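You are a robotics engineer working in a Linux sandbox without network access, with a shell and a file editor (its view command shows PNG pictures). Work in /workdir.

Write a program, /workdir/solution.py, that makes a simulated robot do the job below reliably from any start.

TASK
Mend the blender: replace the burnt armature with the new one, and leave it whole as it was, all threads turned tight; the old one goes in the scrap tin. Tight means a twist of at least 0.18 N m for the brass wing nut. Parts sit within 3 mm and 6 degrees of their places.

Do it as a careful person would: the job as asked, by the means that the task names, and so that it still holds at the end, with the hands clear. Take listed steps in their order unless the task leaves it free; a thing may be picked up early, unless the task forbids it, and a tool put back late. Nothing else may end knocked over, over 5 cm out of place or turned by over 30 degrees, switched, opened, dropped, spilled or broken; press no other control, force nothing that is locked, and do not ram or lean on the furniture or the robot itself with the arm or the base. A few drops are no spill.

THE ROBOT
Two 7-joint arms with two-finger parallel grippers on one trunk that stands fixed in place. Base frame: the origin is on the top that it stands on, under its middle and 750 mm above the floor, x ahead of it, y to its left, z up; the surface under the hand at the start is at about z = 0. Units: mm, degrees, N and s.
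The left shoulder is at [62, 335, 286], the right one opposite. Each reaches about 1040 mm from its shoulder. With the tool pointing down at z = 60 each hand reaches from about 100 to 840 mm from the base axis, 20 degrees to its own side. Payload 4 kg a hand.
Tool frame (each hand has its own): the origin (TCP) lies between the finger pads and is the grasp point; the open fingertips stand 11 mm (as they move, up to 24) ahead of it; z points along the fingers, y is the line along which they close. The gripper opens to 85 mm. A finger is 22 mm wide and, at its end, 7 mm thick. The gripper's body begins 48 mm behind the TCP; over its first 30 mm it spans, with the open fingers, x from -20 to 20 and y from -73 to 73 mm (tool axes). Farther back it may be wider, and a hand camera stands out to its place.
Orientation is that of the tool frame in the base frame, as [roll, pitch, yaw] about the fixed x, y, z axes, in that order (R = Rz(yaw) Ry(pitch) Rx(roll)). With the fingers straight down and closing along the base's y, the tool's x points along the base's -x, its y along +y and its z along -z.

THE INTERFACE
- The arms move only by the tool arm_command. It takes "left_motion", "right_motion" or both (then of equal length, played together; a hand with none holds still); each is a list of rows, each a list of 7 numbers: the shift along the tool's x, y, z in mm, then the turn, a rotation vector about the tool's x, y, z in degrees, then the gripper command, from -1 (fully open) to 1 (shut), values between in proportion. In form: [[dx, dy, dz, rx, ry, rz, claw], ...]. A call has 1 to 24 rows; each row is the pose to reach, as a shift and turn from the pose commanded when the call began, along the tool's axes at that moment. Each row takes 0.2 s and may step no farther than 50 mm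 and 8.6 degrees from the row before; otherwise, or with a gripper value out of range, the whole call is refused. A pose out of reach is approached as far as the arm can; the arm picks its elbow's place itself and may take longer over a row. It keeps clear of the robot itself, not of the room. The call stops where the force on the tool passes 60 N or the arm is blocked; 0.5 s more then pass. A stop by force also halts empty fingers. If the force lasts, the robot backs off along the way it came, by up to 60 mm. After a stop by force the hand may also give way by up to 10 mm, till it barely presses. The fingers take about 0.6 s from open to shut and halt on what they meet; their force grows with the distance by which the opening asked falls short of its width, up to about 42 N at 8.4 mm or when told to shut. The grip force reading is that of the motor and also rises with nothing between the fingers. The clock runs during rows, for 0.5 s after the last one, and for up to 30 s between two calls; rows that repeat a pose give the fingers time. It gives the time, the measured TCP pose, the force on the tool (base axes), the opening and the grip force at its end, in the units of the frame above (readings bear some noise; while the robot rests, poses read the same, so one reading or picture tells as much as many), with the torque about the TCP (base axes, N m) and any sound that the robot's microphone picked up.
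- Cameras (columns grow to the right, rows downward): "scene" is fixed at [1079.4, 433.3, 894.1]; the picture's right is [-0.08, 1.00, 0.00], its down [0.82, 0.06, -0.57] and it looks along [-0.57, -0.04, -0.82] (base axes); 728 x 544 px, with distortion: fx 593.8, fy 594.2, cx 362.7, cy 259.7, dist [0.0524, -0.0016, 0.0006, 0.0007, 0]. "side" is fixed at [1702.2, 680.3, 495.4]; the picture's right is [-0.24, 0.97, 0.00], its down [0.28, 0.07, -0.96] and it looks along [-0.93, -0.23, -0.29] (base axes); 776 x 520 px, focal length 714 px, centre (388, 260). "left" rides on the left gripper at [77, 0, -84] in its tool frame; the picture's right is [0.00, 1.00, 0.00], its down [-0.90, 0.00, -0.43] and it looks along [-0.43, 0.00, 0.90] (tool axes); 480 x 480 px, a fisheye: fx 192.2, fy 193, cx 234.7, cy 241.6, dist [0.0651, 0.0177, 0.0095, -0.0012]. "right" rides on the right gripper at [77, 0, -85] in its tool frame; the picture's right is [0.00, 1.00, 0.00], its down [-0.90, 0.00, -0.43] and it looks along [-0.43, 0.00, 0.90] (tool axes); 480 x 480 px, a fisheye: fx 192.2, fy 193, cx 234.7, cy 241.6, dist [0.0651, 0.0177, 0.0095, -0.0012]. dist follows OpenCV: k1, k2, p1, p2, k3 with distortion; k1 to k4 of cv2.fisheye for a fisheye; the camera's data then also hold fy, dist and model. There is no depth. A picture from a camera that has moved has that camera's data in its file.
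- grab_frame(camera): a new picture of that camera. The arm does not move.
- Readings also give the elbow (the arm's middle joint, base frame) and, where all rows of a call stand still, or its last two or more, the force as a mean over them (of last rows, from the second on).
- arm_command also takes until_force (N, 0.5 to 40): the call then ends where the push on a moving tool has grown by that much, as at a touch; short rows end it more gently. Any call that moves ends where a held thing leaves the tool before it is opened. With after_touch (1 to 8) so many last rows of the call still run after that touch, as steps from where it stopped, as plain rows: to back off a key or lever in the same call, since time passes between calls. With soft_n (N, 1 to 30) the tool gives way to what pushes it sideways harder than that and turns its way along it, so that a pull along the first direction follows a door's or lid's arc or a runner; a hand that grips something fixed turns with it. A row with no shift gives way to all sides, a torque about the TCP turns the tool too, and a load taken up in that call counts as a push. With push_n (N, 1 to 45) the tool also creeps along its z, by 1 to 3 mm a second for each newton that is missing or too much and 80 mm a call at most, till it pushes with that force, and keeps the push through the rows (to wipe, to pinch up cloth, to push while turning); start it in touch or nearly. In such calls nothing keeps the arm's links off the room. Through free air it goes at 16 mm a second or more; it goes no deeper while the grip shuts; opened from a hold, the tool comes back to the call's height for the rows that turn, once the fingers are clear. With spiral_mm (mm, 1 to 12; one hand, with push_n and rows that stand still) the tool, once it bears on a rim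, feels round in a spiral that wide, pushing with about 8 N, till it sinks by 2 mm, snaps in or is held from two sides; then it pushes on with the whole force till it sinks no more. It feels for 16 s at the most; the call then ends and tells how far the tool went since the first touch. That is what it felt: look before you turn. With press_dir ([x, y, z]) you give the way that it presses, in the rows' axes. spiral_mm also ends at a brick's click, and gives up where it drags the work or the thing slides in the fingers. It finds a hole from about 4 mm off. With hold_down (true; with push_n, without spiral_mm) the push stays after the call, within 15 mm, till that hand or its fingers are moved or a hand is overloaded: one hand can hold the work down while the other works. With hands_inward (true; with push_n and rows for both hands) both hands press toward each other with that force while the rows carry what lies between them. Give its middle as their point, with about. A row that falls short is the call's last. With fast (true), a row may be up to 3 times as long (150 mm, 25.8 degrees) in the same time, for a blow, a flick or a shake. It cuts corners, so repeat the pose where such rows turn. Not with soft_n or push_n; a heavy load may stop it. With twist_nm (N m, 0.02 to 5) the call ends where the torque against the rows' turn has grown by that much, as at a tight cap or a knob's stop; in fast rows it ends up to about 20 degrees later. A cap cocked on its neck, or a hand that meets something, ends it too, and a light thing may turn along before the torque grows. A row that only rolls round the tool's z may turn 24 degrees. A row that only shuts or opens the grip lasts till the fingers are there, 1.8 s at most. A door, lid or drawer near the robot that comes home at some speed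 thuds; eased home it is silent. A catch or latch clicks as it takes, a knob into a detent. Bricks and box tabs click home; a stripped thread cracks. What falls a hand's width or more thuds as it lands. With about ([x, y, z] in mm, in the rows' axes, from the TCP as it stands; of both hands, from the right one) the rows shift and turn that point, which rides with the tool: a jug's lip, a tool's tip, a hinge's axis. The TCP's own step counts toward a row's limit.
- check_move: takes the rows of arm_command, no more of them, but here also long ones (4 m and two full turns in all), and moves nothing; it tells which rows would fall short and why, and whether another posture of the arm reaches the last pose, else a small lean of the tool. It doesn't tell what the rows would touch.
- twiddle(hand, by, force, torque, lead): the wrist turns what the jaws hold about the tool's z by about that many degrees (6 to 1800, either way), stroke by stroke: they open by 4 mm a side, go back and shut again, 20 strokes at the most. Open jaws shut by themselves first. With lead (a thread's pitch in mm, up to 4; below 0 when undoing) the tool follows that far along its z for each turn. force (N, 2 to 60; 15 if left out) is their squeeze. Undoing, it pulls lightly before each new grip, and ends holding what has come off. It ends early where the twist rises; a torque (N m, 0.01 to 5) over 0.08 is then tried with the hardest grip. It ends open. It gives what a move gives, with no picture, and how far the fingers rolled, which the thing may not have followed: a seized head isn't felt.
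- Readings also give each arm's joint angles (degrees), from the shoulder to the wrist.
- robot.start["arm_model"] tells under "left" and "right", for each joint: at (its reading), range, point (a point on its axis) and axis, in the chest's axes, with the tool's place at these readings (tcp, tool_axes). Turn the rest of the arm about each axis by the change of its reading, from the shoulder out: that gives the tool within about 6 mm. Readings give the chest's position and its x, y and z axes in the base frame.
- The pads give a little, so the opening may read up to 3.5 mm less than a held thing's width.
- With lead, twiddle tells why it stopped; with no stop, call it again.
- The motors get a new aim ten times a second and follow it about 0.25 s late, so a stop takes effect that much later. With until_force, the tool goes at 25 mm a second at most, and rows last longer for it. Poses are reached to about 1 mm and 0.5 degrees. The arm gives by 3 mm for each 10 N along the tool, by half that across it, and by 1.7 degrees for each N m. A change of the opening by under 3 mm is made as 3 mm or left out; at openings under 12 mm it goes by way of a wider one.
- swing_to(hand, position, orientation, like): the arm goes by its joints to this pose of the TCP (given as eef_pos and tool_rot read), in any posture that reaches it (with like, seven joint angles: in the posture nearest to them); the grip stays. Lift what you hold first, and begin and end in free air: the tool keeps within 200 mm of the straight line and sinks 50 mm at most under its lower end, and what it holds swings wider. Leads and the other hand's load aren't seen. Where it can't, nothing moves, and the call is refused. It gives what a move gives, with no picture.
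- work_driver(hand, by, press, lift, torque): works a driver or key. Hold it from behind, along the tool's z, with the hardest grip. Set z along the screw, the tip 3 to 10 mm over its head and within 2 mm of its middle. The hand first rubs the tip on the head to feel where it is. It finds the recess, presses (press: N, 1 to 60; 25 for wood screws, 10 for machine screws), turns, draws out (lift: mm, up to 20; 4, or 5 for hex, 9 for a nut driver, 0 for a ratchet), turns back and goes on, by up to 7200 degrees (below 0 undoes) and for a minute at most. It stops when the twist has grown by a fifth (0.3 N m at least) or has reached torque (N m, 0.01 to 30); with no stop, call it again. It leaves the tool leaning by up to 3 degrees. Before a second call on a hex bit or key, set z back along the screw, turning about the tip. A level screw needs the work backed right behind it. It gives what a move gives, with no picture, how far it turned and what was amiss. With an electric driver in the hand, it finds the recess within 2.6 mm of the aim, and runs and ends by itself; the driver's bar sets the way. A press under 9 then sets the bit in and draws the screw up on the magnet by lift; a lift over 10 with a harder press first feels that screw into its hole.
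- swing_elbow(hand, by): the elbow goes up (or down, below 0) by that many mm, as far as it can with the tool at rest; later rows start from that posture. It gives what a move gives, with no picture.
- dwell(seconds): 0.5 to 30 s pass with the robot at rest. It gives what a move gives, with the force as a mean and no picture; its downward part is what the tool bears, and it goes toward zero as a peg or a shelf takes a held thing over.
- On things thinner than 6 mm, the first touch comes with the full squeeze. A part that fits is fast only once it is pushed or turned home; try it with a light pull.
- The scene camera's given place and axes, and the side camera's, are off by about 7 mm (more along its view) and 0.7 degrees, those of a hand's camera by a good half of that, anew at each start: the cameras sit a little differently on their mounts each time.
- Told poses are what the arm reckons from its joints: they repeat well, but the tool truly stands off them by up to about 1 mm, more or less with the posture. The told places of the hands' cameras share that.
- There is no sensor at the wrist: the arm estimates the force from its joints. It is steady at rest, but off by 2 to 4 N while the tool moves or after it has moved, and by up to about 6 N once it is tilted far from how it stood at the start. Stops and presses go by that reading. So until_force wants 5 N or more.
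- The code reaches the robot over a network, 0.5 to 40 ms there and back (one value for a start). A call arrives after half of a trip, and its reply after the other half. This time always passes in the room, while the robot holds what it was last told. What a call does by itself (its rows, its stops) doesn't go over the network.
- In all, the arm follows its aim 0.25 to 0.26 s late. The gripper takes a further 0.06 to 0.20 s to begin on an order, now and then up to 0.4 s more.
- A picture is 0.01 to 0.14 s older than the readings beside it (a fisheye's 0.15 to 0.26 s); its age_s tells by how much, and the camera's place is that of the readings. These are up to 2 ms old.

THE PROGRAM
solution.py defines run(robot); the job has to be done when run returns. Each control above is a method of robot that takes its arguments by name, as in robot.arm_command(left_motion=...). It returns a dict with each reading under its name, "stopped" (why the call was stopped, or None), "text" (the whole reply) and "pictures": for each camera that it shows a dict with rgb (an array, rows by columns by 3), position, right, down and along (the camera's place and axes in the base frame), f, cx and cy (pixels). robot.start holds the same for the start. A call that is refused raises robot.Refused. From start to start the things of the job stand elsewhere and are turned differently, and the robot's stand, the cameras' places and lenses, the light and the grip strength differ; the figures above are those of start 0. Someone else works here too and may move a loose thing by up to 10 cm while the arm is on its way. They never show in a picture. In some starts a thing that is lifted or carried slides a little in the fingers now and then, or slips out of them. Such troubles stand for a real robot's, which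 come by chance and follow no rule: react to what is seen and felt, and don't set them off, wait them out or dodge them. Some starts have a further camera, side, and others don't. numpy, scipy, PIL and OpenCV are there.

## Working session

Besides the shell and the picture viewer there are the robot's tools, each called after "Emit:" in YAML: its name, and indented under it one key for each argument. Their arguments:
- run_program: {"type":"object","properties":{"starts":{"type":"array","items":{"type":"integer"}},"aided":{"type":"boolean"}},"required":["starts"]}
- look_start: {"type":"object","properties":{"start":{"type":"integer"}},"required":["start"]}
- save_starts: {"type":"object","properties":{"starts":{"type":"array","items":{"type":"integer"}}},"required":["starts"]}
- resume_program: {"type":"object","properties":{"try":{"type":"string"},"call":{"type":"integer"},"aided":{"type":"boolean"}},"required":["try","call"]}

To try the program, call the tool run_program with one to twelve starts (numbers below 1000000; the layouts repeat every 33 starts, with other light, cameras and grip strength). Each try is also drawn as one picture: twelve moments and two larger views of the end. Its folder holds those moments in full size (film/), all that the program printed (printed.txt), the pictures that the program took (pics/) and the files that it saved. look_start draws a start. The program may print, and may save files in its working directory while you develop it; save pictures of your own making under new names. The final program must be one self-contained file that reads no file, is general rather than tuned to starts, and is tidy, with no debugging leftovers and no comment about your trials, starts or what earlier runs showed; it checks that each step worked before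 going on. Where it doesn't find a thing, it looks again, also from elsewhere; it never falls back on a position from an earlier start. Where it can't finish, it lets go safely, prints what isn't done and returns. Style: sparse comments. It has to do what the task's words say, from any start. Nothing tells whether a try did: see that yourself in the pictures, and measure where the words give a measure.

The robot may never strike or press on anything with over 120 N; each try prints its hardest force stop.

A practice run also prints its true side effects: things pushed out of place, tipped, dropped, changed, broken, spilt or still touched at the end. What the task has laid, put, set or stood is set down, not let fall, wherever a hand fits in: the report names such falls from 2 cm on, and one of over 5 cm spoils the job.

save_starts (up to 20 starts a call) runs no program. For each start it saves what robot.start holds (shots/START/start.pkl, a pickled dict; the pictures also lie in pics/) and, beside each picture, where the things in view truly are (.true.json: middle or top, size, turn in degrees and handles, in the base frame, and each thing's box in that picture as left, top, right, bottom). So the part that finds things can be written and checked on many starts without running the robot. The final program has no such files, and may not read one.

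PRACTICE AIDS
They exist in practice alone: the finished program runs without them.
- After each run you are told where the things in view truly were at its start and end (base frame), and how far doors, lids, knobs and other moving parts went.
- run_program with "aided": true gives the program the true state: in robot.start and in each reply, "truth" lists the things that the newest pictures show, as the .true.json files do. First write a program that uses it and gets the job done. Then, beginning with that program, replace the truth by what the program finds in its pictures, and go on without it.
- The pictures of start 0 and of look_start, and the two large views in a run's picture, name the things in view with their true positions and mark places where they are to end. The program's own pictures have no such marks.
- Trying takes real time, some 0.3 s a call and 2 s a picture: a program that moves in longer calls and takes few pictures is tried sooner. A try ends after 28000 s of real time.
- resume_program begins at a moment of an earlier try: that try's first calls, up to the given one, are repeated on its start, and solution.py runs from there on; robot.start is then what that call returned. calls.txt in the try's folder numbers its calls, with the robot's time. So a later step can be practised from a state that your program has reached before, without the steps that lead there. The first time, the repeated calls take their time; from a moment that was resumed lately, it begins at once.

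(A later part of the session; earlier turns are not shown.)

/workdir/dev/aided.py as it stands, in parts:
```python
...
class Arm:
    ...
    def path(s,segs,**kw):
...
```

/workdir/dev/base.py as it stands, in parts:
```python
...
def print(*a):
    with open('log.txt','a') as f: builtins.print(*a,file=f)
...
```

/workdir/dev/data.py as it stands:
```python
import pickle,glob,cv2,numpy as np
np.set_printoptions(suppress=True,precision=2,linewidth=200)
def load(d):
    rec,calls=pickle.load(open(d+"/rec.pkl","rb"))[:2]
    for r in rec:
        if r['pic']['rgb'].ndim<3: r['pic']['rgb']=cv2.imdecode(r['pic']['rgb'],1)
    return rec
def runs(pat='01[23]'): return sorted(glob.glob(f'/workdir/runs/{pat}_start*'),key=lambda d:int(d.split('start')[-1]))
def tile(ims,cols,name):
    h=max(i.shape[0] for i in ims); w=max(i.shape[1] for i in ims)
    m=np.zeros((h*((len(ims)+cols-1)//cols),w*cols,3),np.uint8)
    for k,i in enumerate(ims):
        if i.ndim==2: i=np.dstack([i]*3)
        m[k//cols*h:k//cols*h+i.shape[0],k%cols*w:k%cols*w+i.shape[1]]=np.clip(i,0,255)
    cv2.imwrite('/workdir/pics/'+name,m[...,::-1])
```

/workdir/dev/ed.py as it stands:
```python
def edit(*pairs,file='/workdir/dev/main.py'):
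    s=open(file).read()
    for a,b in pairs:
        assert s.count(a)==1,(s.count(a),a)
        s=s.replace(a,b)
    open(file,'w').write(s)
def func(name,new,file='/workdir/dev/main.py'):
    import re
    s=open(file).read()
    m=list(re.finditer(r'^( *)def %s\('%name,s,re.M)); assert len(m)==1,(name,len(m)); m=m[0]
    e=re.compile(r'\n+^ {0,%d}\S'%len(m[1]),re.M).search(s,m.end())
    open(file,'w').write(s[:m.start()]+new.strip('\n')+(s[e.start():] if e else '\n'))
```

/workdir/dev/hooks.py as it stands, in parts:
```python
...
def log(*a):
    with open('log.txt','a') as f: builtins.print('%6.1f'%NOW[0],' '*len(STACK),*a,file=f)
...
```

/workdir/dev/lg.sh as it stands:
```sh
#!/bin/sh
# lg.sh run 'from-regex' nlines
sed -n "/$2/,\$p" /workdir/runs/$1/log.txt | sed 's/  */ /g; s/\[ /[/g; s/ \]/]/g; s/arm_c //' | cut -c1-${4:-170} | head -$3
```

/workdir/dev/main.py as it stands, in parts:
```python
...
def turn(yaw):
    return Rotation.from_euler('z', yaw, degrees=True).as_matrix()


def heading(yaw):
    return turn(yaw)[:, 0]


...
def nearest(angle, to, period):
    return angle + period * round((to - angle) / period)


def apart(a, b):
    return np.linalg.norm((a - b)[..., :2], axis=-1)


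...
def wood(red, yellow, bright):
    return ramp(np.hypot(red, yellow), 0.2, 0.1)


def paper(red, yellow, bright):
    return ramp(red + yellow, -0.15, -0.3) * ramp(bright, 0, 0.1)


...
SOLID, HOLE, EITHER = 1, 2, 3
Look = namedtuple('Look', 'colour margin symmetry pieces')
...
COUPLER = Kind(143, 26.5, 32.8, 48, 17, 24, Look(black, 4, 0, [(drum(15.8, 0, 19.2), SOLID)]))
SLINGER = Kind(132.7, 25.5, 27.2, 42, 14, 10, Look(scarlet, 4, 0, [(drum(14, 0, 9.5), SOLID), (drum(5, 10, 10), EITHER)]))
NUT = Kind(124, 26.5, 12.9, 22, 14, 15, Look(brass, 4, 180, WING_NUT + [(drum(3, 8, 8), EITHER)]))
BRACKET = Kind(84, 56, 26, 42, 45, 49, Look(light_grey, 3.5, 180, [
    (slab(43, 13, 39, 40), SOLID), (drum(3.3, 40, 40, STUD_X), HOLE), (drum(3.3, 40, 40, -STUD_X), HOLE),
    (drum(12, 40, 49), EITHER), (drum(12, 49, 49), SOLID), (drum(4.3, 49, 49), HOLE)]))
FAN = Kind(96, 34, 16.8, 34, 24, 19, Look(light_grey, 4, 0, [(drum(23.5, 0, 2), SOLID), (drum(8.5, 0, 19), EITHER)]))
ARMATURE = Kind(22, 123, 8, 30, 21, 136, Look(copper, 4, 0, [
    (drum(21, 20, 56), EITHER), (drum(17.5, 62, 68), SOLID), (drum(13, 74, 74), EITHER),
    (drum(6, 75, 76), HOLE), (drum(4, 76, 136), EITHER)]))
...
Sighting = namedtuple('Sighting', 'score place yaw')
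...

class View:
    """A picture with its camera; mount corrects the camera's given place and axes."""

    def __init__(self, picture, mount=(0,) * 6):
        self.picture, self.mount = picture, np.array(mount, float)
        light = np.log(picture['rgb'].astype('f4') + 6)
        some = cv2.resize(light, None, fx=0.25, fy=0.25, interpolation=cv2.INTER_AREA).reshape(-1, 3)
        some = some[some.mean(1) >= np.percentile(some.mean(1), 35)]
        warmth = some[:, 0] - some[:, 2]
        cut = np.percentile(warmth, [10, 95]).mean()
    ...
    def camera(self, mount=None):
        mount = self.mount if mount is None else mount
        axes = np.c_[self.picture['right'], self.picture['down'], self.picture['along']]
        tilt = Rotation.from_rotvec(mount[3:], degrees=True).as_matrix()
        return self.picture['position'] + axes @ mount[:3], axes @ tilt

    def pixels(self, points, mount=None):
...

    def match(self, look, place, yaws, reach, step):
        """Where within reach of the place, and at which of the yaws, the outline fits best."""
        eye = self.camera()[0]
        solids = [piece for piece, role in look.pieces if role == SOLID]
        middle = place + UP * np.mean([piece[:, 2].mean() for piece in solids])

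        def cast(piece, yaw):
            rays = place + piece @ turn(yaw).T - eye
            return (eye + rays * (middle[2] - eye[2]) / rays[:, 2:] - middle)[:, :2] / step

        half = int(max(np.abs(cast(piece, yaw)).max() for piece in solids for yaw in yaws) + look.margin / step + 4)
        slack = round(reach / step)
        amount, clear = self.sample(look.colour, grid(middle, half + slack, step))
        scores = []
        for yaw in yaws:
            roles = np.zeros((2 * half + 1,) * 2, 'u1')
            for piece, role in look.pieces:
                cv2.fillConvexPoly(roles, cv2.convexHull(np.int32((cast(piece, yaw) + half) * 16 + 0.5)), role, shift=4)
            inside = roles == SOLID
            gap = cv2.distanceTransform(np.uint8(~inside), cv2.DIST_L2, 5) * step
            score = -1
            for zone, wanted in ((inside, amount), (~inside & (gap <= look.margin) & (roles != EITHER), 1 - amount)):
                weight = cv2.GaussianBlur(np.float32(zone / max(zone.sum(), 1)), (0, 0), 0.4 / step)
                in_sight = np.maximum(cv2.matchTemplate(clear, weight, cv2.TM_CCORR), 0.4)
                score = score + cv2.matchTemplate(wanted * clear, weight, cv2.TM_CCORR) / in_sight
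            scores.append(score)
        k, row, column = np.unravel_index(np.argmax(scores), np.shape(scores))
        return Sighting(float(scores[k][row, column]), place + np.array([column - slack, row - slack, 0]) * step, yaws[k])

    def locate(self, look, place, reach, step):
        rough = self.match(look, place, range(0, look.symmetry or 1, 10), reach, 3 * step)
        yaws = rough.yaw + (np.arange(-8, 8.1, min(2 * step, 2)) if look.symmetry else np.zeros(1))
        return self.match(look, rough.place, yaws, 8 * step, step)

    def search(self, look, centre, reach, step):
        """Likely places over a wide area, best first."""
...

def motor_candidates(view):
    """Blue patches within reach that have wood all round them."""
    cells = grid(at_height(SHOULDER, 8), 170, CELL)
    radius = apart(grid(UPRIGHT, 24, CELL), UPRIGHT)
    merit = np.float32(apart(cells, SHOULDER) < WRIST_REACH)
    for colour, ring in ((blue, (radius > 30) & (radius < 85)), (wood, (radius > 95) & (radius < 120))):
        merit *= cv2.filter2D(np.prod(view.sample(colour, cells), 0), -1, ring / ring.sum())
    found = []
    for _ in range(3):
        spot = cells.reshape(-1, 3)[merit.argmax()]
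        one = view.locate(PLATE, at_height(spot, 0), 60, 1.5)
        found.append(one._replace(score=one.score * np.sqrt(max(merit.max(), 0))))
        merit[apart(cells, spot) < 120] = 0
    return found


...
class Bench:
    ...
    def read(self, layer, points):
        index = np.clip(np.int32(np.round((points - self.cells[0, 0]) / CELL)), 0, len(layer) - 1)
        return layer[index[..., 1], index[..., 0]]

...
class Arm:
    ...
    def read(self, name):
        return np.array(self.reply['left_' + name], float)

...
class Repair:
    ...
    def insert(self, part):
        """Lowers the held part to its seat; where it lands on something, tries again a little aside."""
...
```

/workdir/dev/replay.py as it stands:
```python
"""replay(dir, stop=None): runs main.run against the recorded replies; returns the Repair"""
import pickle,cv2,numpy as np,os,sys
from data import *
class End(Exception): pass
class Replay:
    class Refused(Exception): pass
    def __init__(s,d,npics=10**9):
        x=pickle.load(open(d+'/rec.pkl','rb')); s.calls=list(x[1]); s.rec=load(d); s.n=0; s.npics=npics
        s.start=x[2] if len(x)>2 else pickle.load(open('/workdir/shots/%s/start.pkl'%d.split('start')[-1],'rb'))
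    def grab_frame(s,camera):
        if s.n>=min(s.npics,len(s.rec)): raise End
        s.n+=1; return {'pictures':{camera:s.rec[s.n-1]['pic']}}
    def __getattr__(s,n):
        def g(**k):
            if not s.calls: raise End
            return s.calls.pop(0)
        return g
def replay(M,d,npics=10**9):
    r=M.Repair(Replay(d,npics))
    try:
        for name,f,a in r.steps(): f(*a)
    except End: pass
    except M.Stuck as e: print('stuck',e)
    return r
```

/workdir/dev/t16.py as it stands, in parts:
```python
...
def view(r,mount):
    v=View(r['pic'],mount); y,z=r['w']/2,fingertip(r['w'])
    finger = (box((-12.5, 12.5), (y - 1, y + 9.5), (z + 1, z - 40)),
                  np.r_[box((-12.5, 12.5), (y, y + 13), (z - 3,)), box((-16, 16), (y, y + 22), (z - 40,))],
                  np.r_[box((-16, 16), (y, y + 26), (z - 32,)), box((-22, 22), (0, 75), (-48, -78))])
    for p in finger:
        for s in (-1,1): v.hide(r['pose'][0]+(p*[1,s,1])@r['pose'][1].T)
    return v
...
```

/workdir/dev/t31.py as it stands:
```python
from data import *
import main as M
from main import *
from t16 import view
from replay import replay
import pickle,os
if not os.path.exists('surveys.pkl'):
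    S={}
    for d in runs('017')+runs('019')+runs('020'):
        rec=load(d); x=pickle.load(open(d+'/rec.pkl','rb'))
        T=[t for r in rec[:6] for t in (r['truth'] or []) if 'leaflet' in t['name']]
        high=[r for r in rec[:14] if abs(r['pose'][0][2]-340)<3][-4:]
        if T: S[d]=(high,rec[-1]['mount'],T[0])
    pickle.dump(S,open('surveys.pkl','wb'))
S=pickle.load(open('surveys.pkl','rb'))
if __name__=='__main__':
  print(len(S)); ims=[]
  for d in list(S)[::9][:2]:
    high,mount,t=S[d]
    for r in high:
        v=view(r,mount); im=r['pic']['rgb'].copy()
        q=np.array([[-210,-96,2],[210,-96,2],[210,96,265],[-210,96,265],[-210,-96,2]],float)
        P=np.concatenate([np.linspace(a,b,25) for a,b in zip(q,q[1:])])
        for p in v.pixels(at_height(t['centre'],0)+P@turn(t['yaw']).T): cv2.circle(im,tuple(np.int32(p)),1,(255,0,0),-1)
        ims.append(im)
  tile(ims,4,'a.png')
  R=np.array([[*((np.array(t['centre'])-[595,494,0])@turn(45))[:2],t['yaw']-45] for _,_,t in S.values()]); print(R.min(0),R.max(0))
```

View /workdir/pics/a.png

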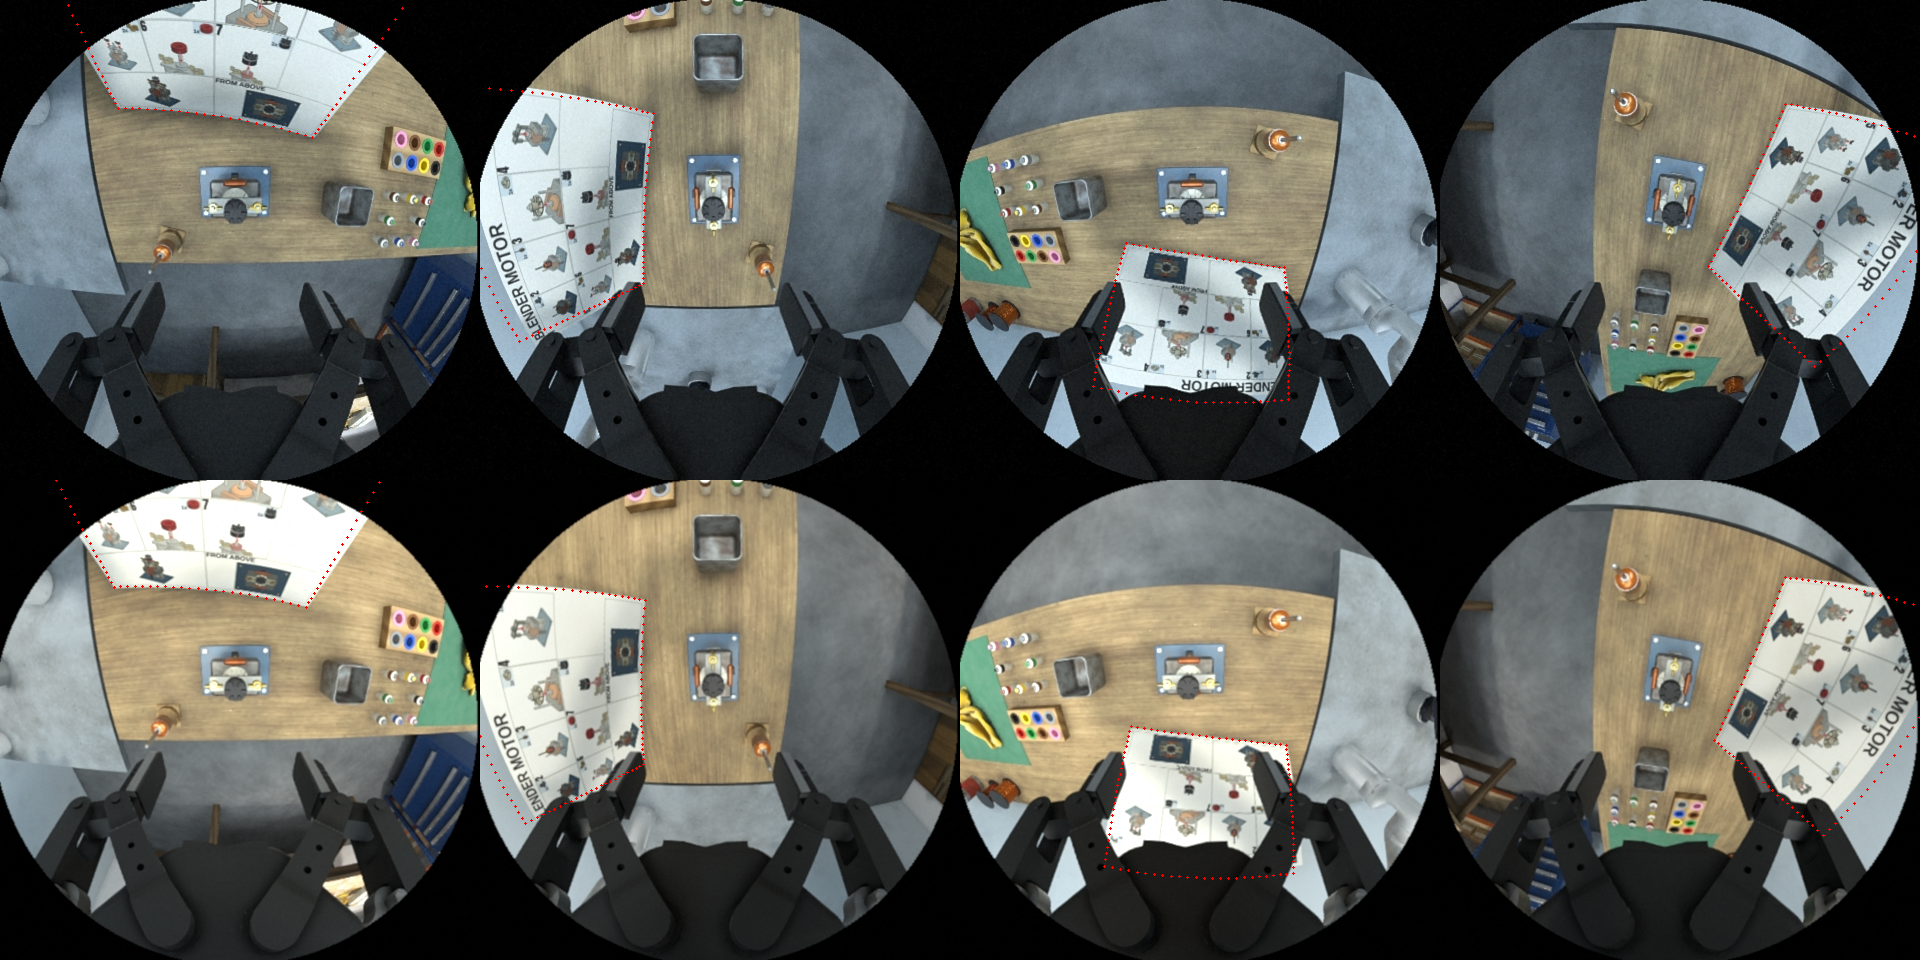

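```bash
cd /workdir/dev && cp main.py main_v2.py && cat > /tmp/e.py <<'E'
import sys; sys.path.insert(0,'/workdir/dev')
from ed import *
s=open('/workdir/dev/main.py').read()
a=s.index("    def locate(self, look"); b=s.index("\ndef motor_candidates")
tail=s[a:b]
s=s[:a].rstrip()+"\n\n"+'''
class Views(list, Finder):
    """Several views that judge together."""

    def scores(self, *trial):
        return np.mean([view.scores(*trial) for view in self], 0)

'''+s[b:]
s=s.replace('''class View:
''','''class Finder:
    def match(self, look, place, yaws, reach, step):
        """Where within reach of the place, and at which of the yaws, the outline fits best."""
        slack = round(reach / step)
        scores = self.scores(look, place, yaws, slack, step)
        k, row, column = np.unravel_index(scores.argmax(), scores.shape)
        return Sighting(float(scores.max()), place + np.array([column - slack, row - slack, 0]) * step, yaws[k])

'''+tail+'''
class View(Finder):
''')
open('/workdir/dev/main.py','w').write(s)
edit(('''    def match(self, look, place, yaws, reach, step):
        """Where within reach of the place, and at which of the yaws, the outline fits best."""
        eye =''','''    def scores(self, look, place, yaws, slack, step):
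        """How well the outline fits at each yaw, up to slack steps from the place."""
        eye ='''),
("""        slack = round(reach / step)
        amount,""","        amount,"),
("""        k, row, column = np.unravel_index(np.argmax(scores), np.shape(scores))
        return Sighting(float(scores[k][row, column]), place + np.array([column - slack, row - slack, 0]) * step, yaws[k])
""","        return np.array(scores)\n"),
("def scores(self, *trial):\n        return np.mean([view.scores(*trial)","def scores(self, *guess):\n        return np.mean([view.scores(*guess)"))
E
python /tmp/e.py; cat > t32.py <<'E'
from t31 import *
import time
def sheet(a,b): return np.array([[x,193*f-96.5,265*f] for x in (-210,210) for f in (a,b)])
for top in (0.3,0.5):
  L=Look(paper,25,360,[(sheet(0,1),EITHER),(sheet(0,top),SOLID)]); E=[]; t0=time.time()
  for d,(high,mount,t) in S.items():
    V=Views(view(r,mount) for r in high)
    one=V.locate(L,np.array([595,494,0.]),420,5)
    one=V.locate(L,one.place,60,3)
    E.append([one.score,*((one.place-t['centre'])@turn(t['yaw']))[:2],nearest(one.yaw-t['yaw'],0,360)])
  E=np.array(E); print(top,time.time()-t0,np.percentile(E,[0,5,50,95,100],axis=0))
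E
python t32.py
```

```text
0.3 24.04734444618225 [[   0.45 -534.   -335.34  -57.  ]
 [   0.51 -521.32 -248.03   -0.25]
 [   0.68   -1.92   -0.2    42.  ]
 [   0.77  240.99   90.17  103.75]
 [   0.8   241.67  100.04  109.  ]]
0.5 27.883909463882446 [[   0.42 -509.78 -292.02  -59.  ]
 [   0.49 -474.77 -263.42   -6.  ]
 [   0.73   -3.07   -1.24    0.  ]
 [   0.79  202.52   82.02  100.  ]
 [   0.81  233.64   84.23  101.  ]]
```

```bash
cd /workdir/dev && cat > t32.py <<'E'
from t31 import *
import time
def sheet(a,b): return np.array([[x,193*f-96.5,265*f] for x in (-210,210) for f in (a,b)])
def paper2(*a): return (paper(*a)+1-wood(*a))/2
for top,col in ((0.5,paper),(0.5,paper2),(0.35,paper2)):
  L=Look(col,25,360,[(sheet(0,1),EITHER),(sheet(0,top),SOLID)]); E=[]; t0=time.time()
  for d,(high,mount,t) in S.items():
    V=Views(view(r,mount) for r in high); c=np.array([595,494,0.])
    al=[V.match(L,c+290*heading(a+90),a+np.arange(-20,21,10),130,10) for a in range(0,360,45)]
    one=max(al,key=lambda o:o.score)
    sec=max(o.score for o in al if apart(o.place,one.place)>100); f=one.score
    for reach in (50,15): one=V.match(L,one.place,one.yaw+np.arange(-12,13,2),reach,reach/8)
    E.append([f,sec,f-sec,one.score,*((one.place-t['centre'])@turn(t['yaw']))[:2],nearest(one.yaw-t['yaw'],0,360)])
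  E=np.array(E); print(top,time.time()-t0,'\n',np.percentile(E,[0,5,50,95,100],axis=0))
E
python t32.py
```

```text
0.5 41.07030963897705 
 [[ 0.62  0.24  0.03  0.68 -5.71 -9.41 -3.  ]
 [ 0.64  0.26  0.09  0.7  -5.1  -8.05 -3.  ]
 [ 0.72  0.45  0.26  0.74 -1.28 -2.66  0.  ]
 [ 0.76  0.59  0.43  0.79  3.59  0.73  3.  ]
 [ 0.78  0.62  0.51  0.81  6.89  1.21  4.  ]]
0.5 46.30736780166626 
 [[ 0.69  0.31  0.16  0.73 -5.71 -8.26 -3.  ]
 [ 0.7   0.34  0.19  0.75 -5.19 -7.99 -2.25]
 [ 0.8   0.48  0.31  0.82 -1.28 -2.96  0.5 ]
 [ 0.83  0.54  0.42  0.86  4.3   0.38  2.25]
 [ 0.86  0.56  0.47  0.87  4.55  1.21  3.  ]]
0.35 44.11840772628784 
 [[ 0.68  0.38  0.07  0.74 -4.76 -4.06 -2.  ]
 [ 0.69  0.43  0.11  0.75 -4.59 -2.76 -1.25]
 [ 0.78  0.57  0.2   0.8  -0.55 -0.58  0.  ]
 [ 0.82  0.65  0.33  0.85  3.54  1.63  1.25]
 [ 0.83  0.67  0.37  0.86  5.08  2.11  2.  ]]
```

```bash
cd /workdir/dev && cat > t33.py <<'E'
from data import *
import main as M
from main import *
from t16 import view
import pickle,os,re,ast
KN=dict(coupler=COUPLER,slinger=SLINGER,nut=NUT,bracket=BRACKET,fan=FAN,armature=ARMATURE)
if not os.path.exists('drops.pkl'):
    D=[]
    for d in runs('019'):
        rec=load(d)
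        for l in open(d+'/log.txt'):
            m=re.search(r'DROP (\D+) \d.*(\{.*\})',l)
            if not m: continue
            t=ast.literal_eval(m[2]); ro=[r for r in rec if 'round '+m[1] in r['tag']]; ne=[r for r in rec if 'near '+m[1] in r['tag']]
            if not ro: continue
            TT=[min([u for u in r['truth'] if u['name']==t['name']] or [t],key=lambda u:apart(np.array(u['centre']),np.array(t['centre']))) for r in ro]
            mo=[u for r in rec if r['t']<=ro[-1]['t'] for u in r['truth'] or [] if 'motor' in u['name']][-1]
            D.append(dict(d=d,name=m[1],t=TT[-1],moving=apart(np.array(TT[0]['centre']),np.array(TT[-1]['centre'])),round=ro,near=ne,motor=mo))
    pickle.dump(D,open('drops.pkl','wb'))
D=pickle.load(open('drops.pkl','rb'))
def crop(r,c,half,size=160):
    v=view(r,r['mount']); p=v.pixels(np.array(c,float)); k=half*192/np.linalg.norm(v.camera()[0]-c)
    A=np.array([[size/2/k,0,size/2-p[0]*size/2/k],[0,size/2/k,size/2-p[1]*size/2/k]])
    return cv2.warpAffine(r['pic']['rgb'],A,(size,size),flags=cv2.INTER_CUBIC),A,v
if __name__=='__main__':
  for i,x in enumerate(D): print(i,x['d'][-7:],x['name'],x['t']['centre'],x['t']['yaw'],x['t']['tilt'],'mv%.0f'%x['moving'],len(x['near']))
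E
python t33.py
```

```text
0 _start0 jar coupler [729.0, 582.0, 16.0] 81.0 87 mv0 2
1 _start0 first wing nut [718.0, 381.0, 8.0] 148.0 180 mv0 2
2 _start0 second wing nut [717.0, 433.0, 8.0] -162.0 180 mv0 2
3 _start0 top bracket [444.0, 562.0, 11.0] -113.0 80 mv0 0
4 _start0 cooling fan [393.0, 339.0, 12.0] -120.0 139 mv0 2
5 _start0 burnt armature [619.0, 407.0, 20.0] 138.0 90 mv0 0
6 _start0 new armature [443.0, 538.0, 20.0] -18.0 90 mv0 0
7 _start1 jar coupler [621.0, 422.0, 16.0] -105.0 90 mv0 2
8 _start1 water slinger [508.0, 443.0, 13.0] -43.0 90 mv0 2
9 _start1 first wing nut [534.0, 682.0, 8.0] -90.0 0 mv0 0
10 _start1 second wing nut [589.0, 729.0, 6.0] -105.0 128 mv0 0
11 _start1 top bracket [538.0, 364.0, 11.0] -27.0 80 mv0 0
12 _start1 cooling fan [433.0, 462.0, 10.0] 94.0 0 mv0 2
13 _start1 burnt armature [623.0, 685.0, 20.0] 78.0 90 mv0 0
14 _start1 new armature [531.0, 645.0, 20.0] -175.0 90 mv0 0
15 _start3 jar coupler [365.0, 549.0, 16.0] 12.0 90 mv0 2
16 _start4 jar coupler [407.0, 386.0, 16.0] 176.0 87 mv0 2
17 _start4 water slinger [630.0, 417.0, 5.0] 121.0 180 mv0 2
18 _start4 first wing nut [583.0, 336.0, 6.0] -130.0 128 mv0 2
19 _start4 second wing nut [514.0, 433.0, 7.0] -66.0 90 mv0 2
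20 _start4 top bracket [355.0, 525.0, 11.0] -47.0 80 mv0 0
21 _start4 cooling fan [470.0, 332.0, 12.0] 108.0 139 mv0 0
22 _start4 burnt armature [496.0, 479.0, 48.0] -36.0 47 mv0 0
23 _start4 new armature [693.0, 362.0, 20.0] 0.0 90 mv0 0
24 _start5 water slinger [630.0, 441.0, 10.0] -16.0 155 mv0 2
25 _start5 first wing nut [650.0, 642.0, 6.0] -57.0 90 mv0 2
26 _start5 second wing nut [590.0, 717.0, 6.0] 172.0 90 mv0 0
27 _start5 top bracket [500.0, 585.0, 11.0] 120.0 80 mv0 0
28 _start5 cooling fan [503.0, 404.0, 10.0] -54.0 0 mv0 2
29 _start5 burnt armature [367.0, 373.0, 20.0] -46.0 90 mv0 0
30 _start5 new armature [514.0, 223.0, 20.0] -23.0 90 mv0 0
31 _start7 water slinger [755.0, 467.0, 5.0] 43.0 0 mv0 2
32 _start7 first wing nut [500.0, 382.0, 6.0] 14.0 90 mv0 2
33 _start7 second wing nut [668.0, 477.0, 10.0] 138.0 20 mv0 0
34 _start7 top bracket [604.0, 324.0, 11.0] -4.0 80 mv0 0
35 _start7 cooling fan [448.0, 464.0, 10.0] 61.0 0 mv0 2
36 _start7 burnt armature [309.0, 333.0, 20.0] -27.0 90 mv0 0
37 _start7 new armature [694.0, 567.0, 20.0] 9.0 90 mv0 0
38 start29 jar coupler [708.0, 454.0, 12.0] -132.0 180 mv0 2
39 start29 water slinger [641.0, 398.0, 5.0] 51.0 0 mv0 2
40 start30 second wing nut [670.0, 499.0, 23.0] -97.0 142 mv0 0
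41 start30 top bracket [645.0, 381.0, 11.0] -105.0 80 mv0 0
42 start30 cooling fan [455.0, 417.0, 12.0] 145.0 139 mv0 0
43 start30 burnt armature [523.0, 209.0, 20.0] 29.0 90 mv0 0
44 start30 new armature [515.0, 420.0, 20.0] 7.0 90 mv0 0
45 start32 water slinger [662.0, 459.0, 5.0] -92.0 180 mv0 2
46 start32 first wing nut [691.0, 444.0, 6.0] 176.0 90 mv0 1
47 start32 second wing nut [650.0, 497.0, 16.0] -98.0 0 mv0 0
48 start32 top bracket [365.0, 390.0, 24.0] 48.0 0 mv0 0
49 start32 cooling fan [625.0, 647.0, 10.0] -125.0 0 mv0 2
50 start32 burnt armature [651.0, 598.0, 20.0] 91.0 90 mv0 0
```

```bash
cd /workdir/dev && python - <<'E'
from t33 import *
ims=[]
for i in (0,38,8,17,39,45,1,18,19,25,4,12):
    x=D[i]
    for r in x['round'][:3]+x['near']: ims.append(crop(r,x['t']['centre'],32 if 'fan' in x['name'] else 24,150)[0])
for i in (3,5,6):
    x=D[i]
    for r in x['round'][:4 if i==3 else 3]: ims.append(crop(r,x['t']['centre'],55 if i==3 else 75,150)[0])
tile(ims,10,'a.png')
E
```

```text
(no output)
```

View /workdir/pics/a.png

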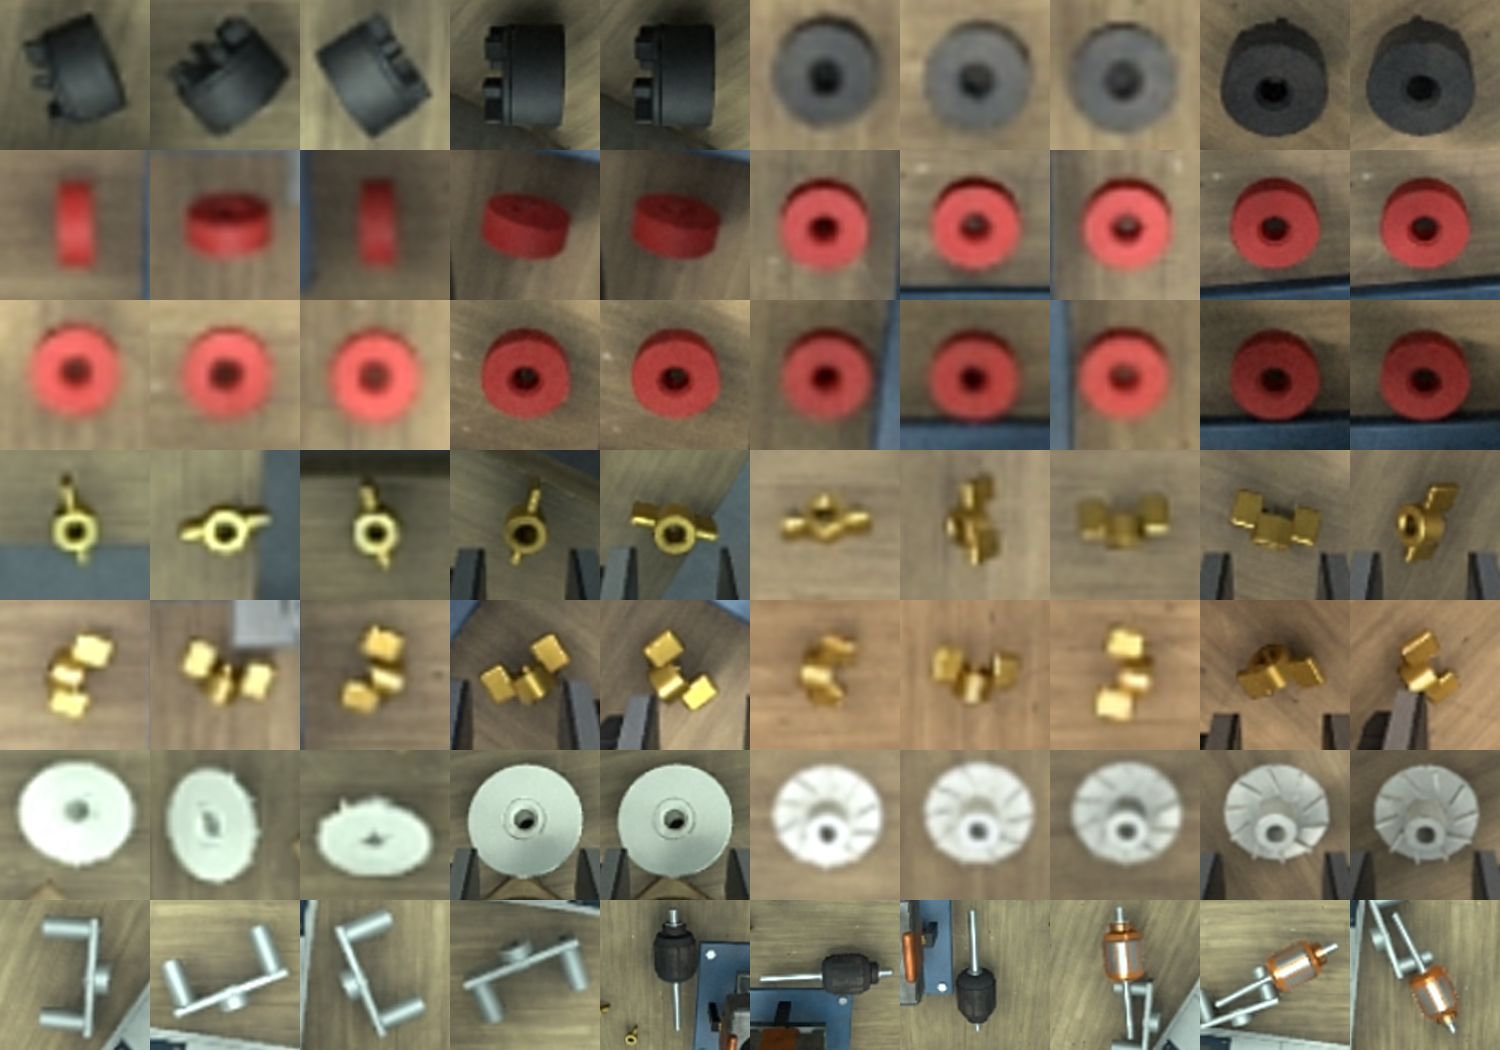

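```bash
cd /workdir/dev && grep -A12 "EXC park" ../runs/020_start104/log.txt | grep arm_c | tail -4 | cut -c1-130; for d in ../runs/020_start10[1257]; do grep -A30 "take_off water" $d/log.txt | grep -o "w 2[0-9.]* g[0-9]*" | head -1;  grep -A30 "put_on water" $d/log.txt | grep -o "w 2[0-9.]* g[0-9]*" | head -1; done | tr '\n' ' '; ./lg.sh 020_start100 'put_on new' 60 120 | grep -v pic | head -24; ./lg.sh 020_start100 '= insert False' 16 120 | grep -v pic
```

```text
 115.6   . #74 arm_c [594.7 494.7 158.3] y-134 F [ 1.  -1.5 -1.2] Tz 0.14 w 25.1 g0 
 117.4   . #75 arm_c [594.4 494.2 200.6] y-134 F [ 0.8 -1.4 -0.7] Tz 0.0 w 25.1 g0 
 118.3   . #76 arm_c [594.4 494.2 200.2] y-134 F [ 0.8 -1.5 -0.7] Tz 0.0 w 41.9 g0 
 119.0   . #77 arm_c [594.4 494.2 200.3] y-134 F [ 0.8 -1.6 -0.7] Tz 0.0 w 41.9 g0 
w 28.1 g20 w 28.1 g20 w 28.0 g18 w 28.0 g19 w 28.1 g16 w 28.1 g17 w 28.1 g20 w 28.1 g20  478.0 > put_on new armature
 478.0 = plan_grip new armature (-134.66,[0. -0. 0.])
 478.7 . #262 [693.4 661.1 162.3] y-131 F [2. -2.8 -0.1] Tz 0.19 w 30.4 g0 
 483.6 . #263 [323. 375.6 180.7] y-134 F [-0.3 1.3 3.3] Tz 0.09 w 30.4 g0 
 485.3 . #264 swing [323.1 375.6 181.2] y-134 F [-0.4 1.3 2.6] Tz 0.05 w 30.4 g0 
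 486.2 . #265 [323.1 375.6 181.2] y-134 F [-0.4 1.3 2.6] Tz 0.04 w 30.4 g0 
 486.2 = locate copper [322.5 375.5 10.] 12 0.25 <0.85 [322.5 375.5 10.] 0.0>
 487.2 . #267 [320.9 374.5 181.1] y-135 F [0.2 1.2 1.7] Tz 0.07 w 30.4 g0 
 489.9 . #268 [321.7 374.7 132.8] y-134 F [0.7 0.5 2.3] Tz -0.02 w 30.4 g0 
 491.5 . #269 [321.7 374.7 132.9] y-134 F [0.5 0.7 2.3] Tz -0.02 w 8.0 g19 
 494.5 . #270 [321.1 374.5 178.] y-135 F [0.5 1. -2.7] Tz 0.03 w 8.0 g18 
 498.6 . #271 [594.5 495.2 294.3] y-135 F [-0.5 0.8 -1.8] Tz -0.1 w 8.0 g18 
 499.5 . #272 [594.1 495.2 294.7] y-135 F [-0.5 0.8 -1.7] Tz -0.1 w 8.0 g18 
 499.5 = check_motor True
 499.5 > insert new armature
 503.5 . #274 [594.3 495.2 218.6] y-135 F [0.3 0.2 -1.8] Tz 0.04 w 8.0 g18 
 509.0 . #275 [594.8 495.7 155.8] y-135 F [-0.4 1.1 1.] Tz -0.08 w 8.0 g17 STOP
 510.4 . #276 [595. 496. 155.8] y-135 F [-0.8 0.2 1.2] Tz -0.11 w 8.0 g19 STOP
 511.9 . #277 [595. 496. 155.8] y-135 F [0.9 -0.1 0.] Tz -0.06 w 8.0 g18 STOP
 514.6 . #278 [594.5 495.8 218.7] y-135 F [0. 1.5 -2.7] Tz 0.01 w 8.0 g18 
 515.4 . #279 swing [594.6 495.7 218.4] y-135 F [0. 1.3 -2.7] Tz 0.0 w 8.0 g18 
 516.3 . #280 [593.8 494.3 219.4] y-135 F [-0.3 1.5 -2.3] Tz -0.07 w 8.0 g18 
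 521.8 . #281 [593.8 494.7 155.8] y-135 F [0.1 1.3 0.6] Tz 0.07 w 8.0 g18 STOP
 523.2 . #282 [593.8 494.8 155.7] y-135 F [0.4 -0.8 0.] Tz -0.05 w 8.0 g18 STOP
 618.7 = insert False
 618.7 > park new armature
 618.7 = plan_grip new armature (-134.66,[0. -0. 0.])
 622.6 . #329 [322.1 375.9 294.5] y-135 F [1.4 0. -2.5] Tz 0.01 w 8.0 g18 
 624.3 . #330 [322.2 375.6 192.9] y-135 F [0.3 0.5 -1.1] Tz 0.06 w 8.0 g18 
 626.4 . #331 [321.8 375.6 152.8] y-135 F [0.7 -0.4 -2.7] Tz 0.02 w 8.0 g18 
 628.3 . #332 [322.6 375.7 140.9] y-135 F [-0.2 0.3 -1.6] Tz -0.11 w 8.0 g18 STOP
 629.4 . #333 [322.6 375.5 140.8] y-135 F [0.1 1. -3.1] Tz -0.05 w 8.0 g18 STOP
 629.4 = touch [322.5 375.5 133.] 7.80
 631.1 . #334 [321.8 376. 176.2] y-135 F [0.4 0.1 1.5] Tz 0.02 w 30.4 g0 
 631.1 = plan_grip new armature (-134.66,[0. -0. 0.])
 631.9 . #335 [321.9 375.9 175.9] y-135 F [0.5 0.2 1.4] Tz 0.02 w 30.4 g0 
 633.0 . #336 [322.5 376.3 180.7] y-135 F [-0.9 -0.2 3.3] Tz 0.01 w 30.4 g0 
 633.8 . #337 swing [322.1 375.5 181.1] y-135 F [-0.5 0.2 3.1] Tz -0.01 w 30.4 g0 
 634.7 . #338 [322.1 375.5 181.1] y-135 F [-0.6 0.2 3.1] Tz -0.01 w 30.4 g0 
```

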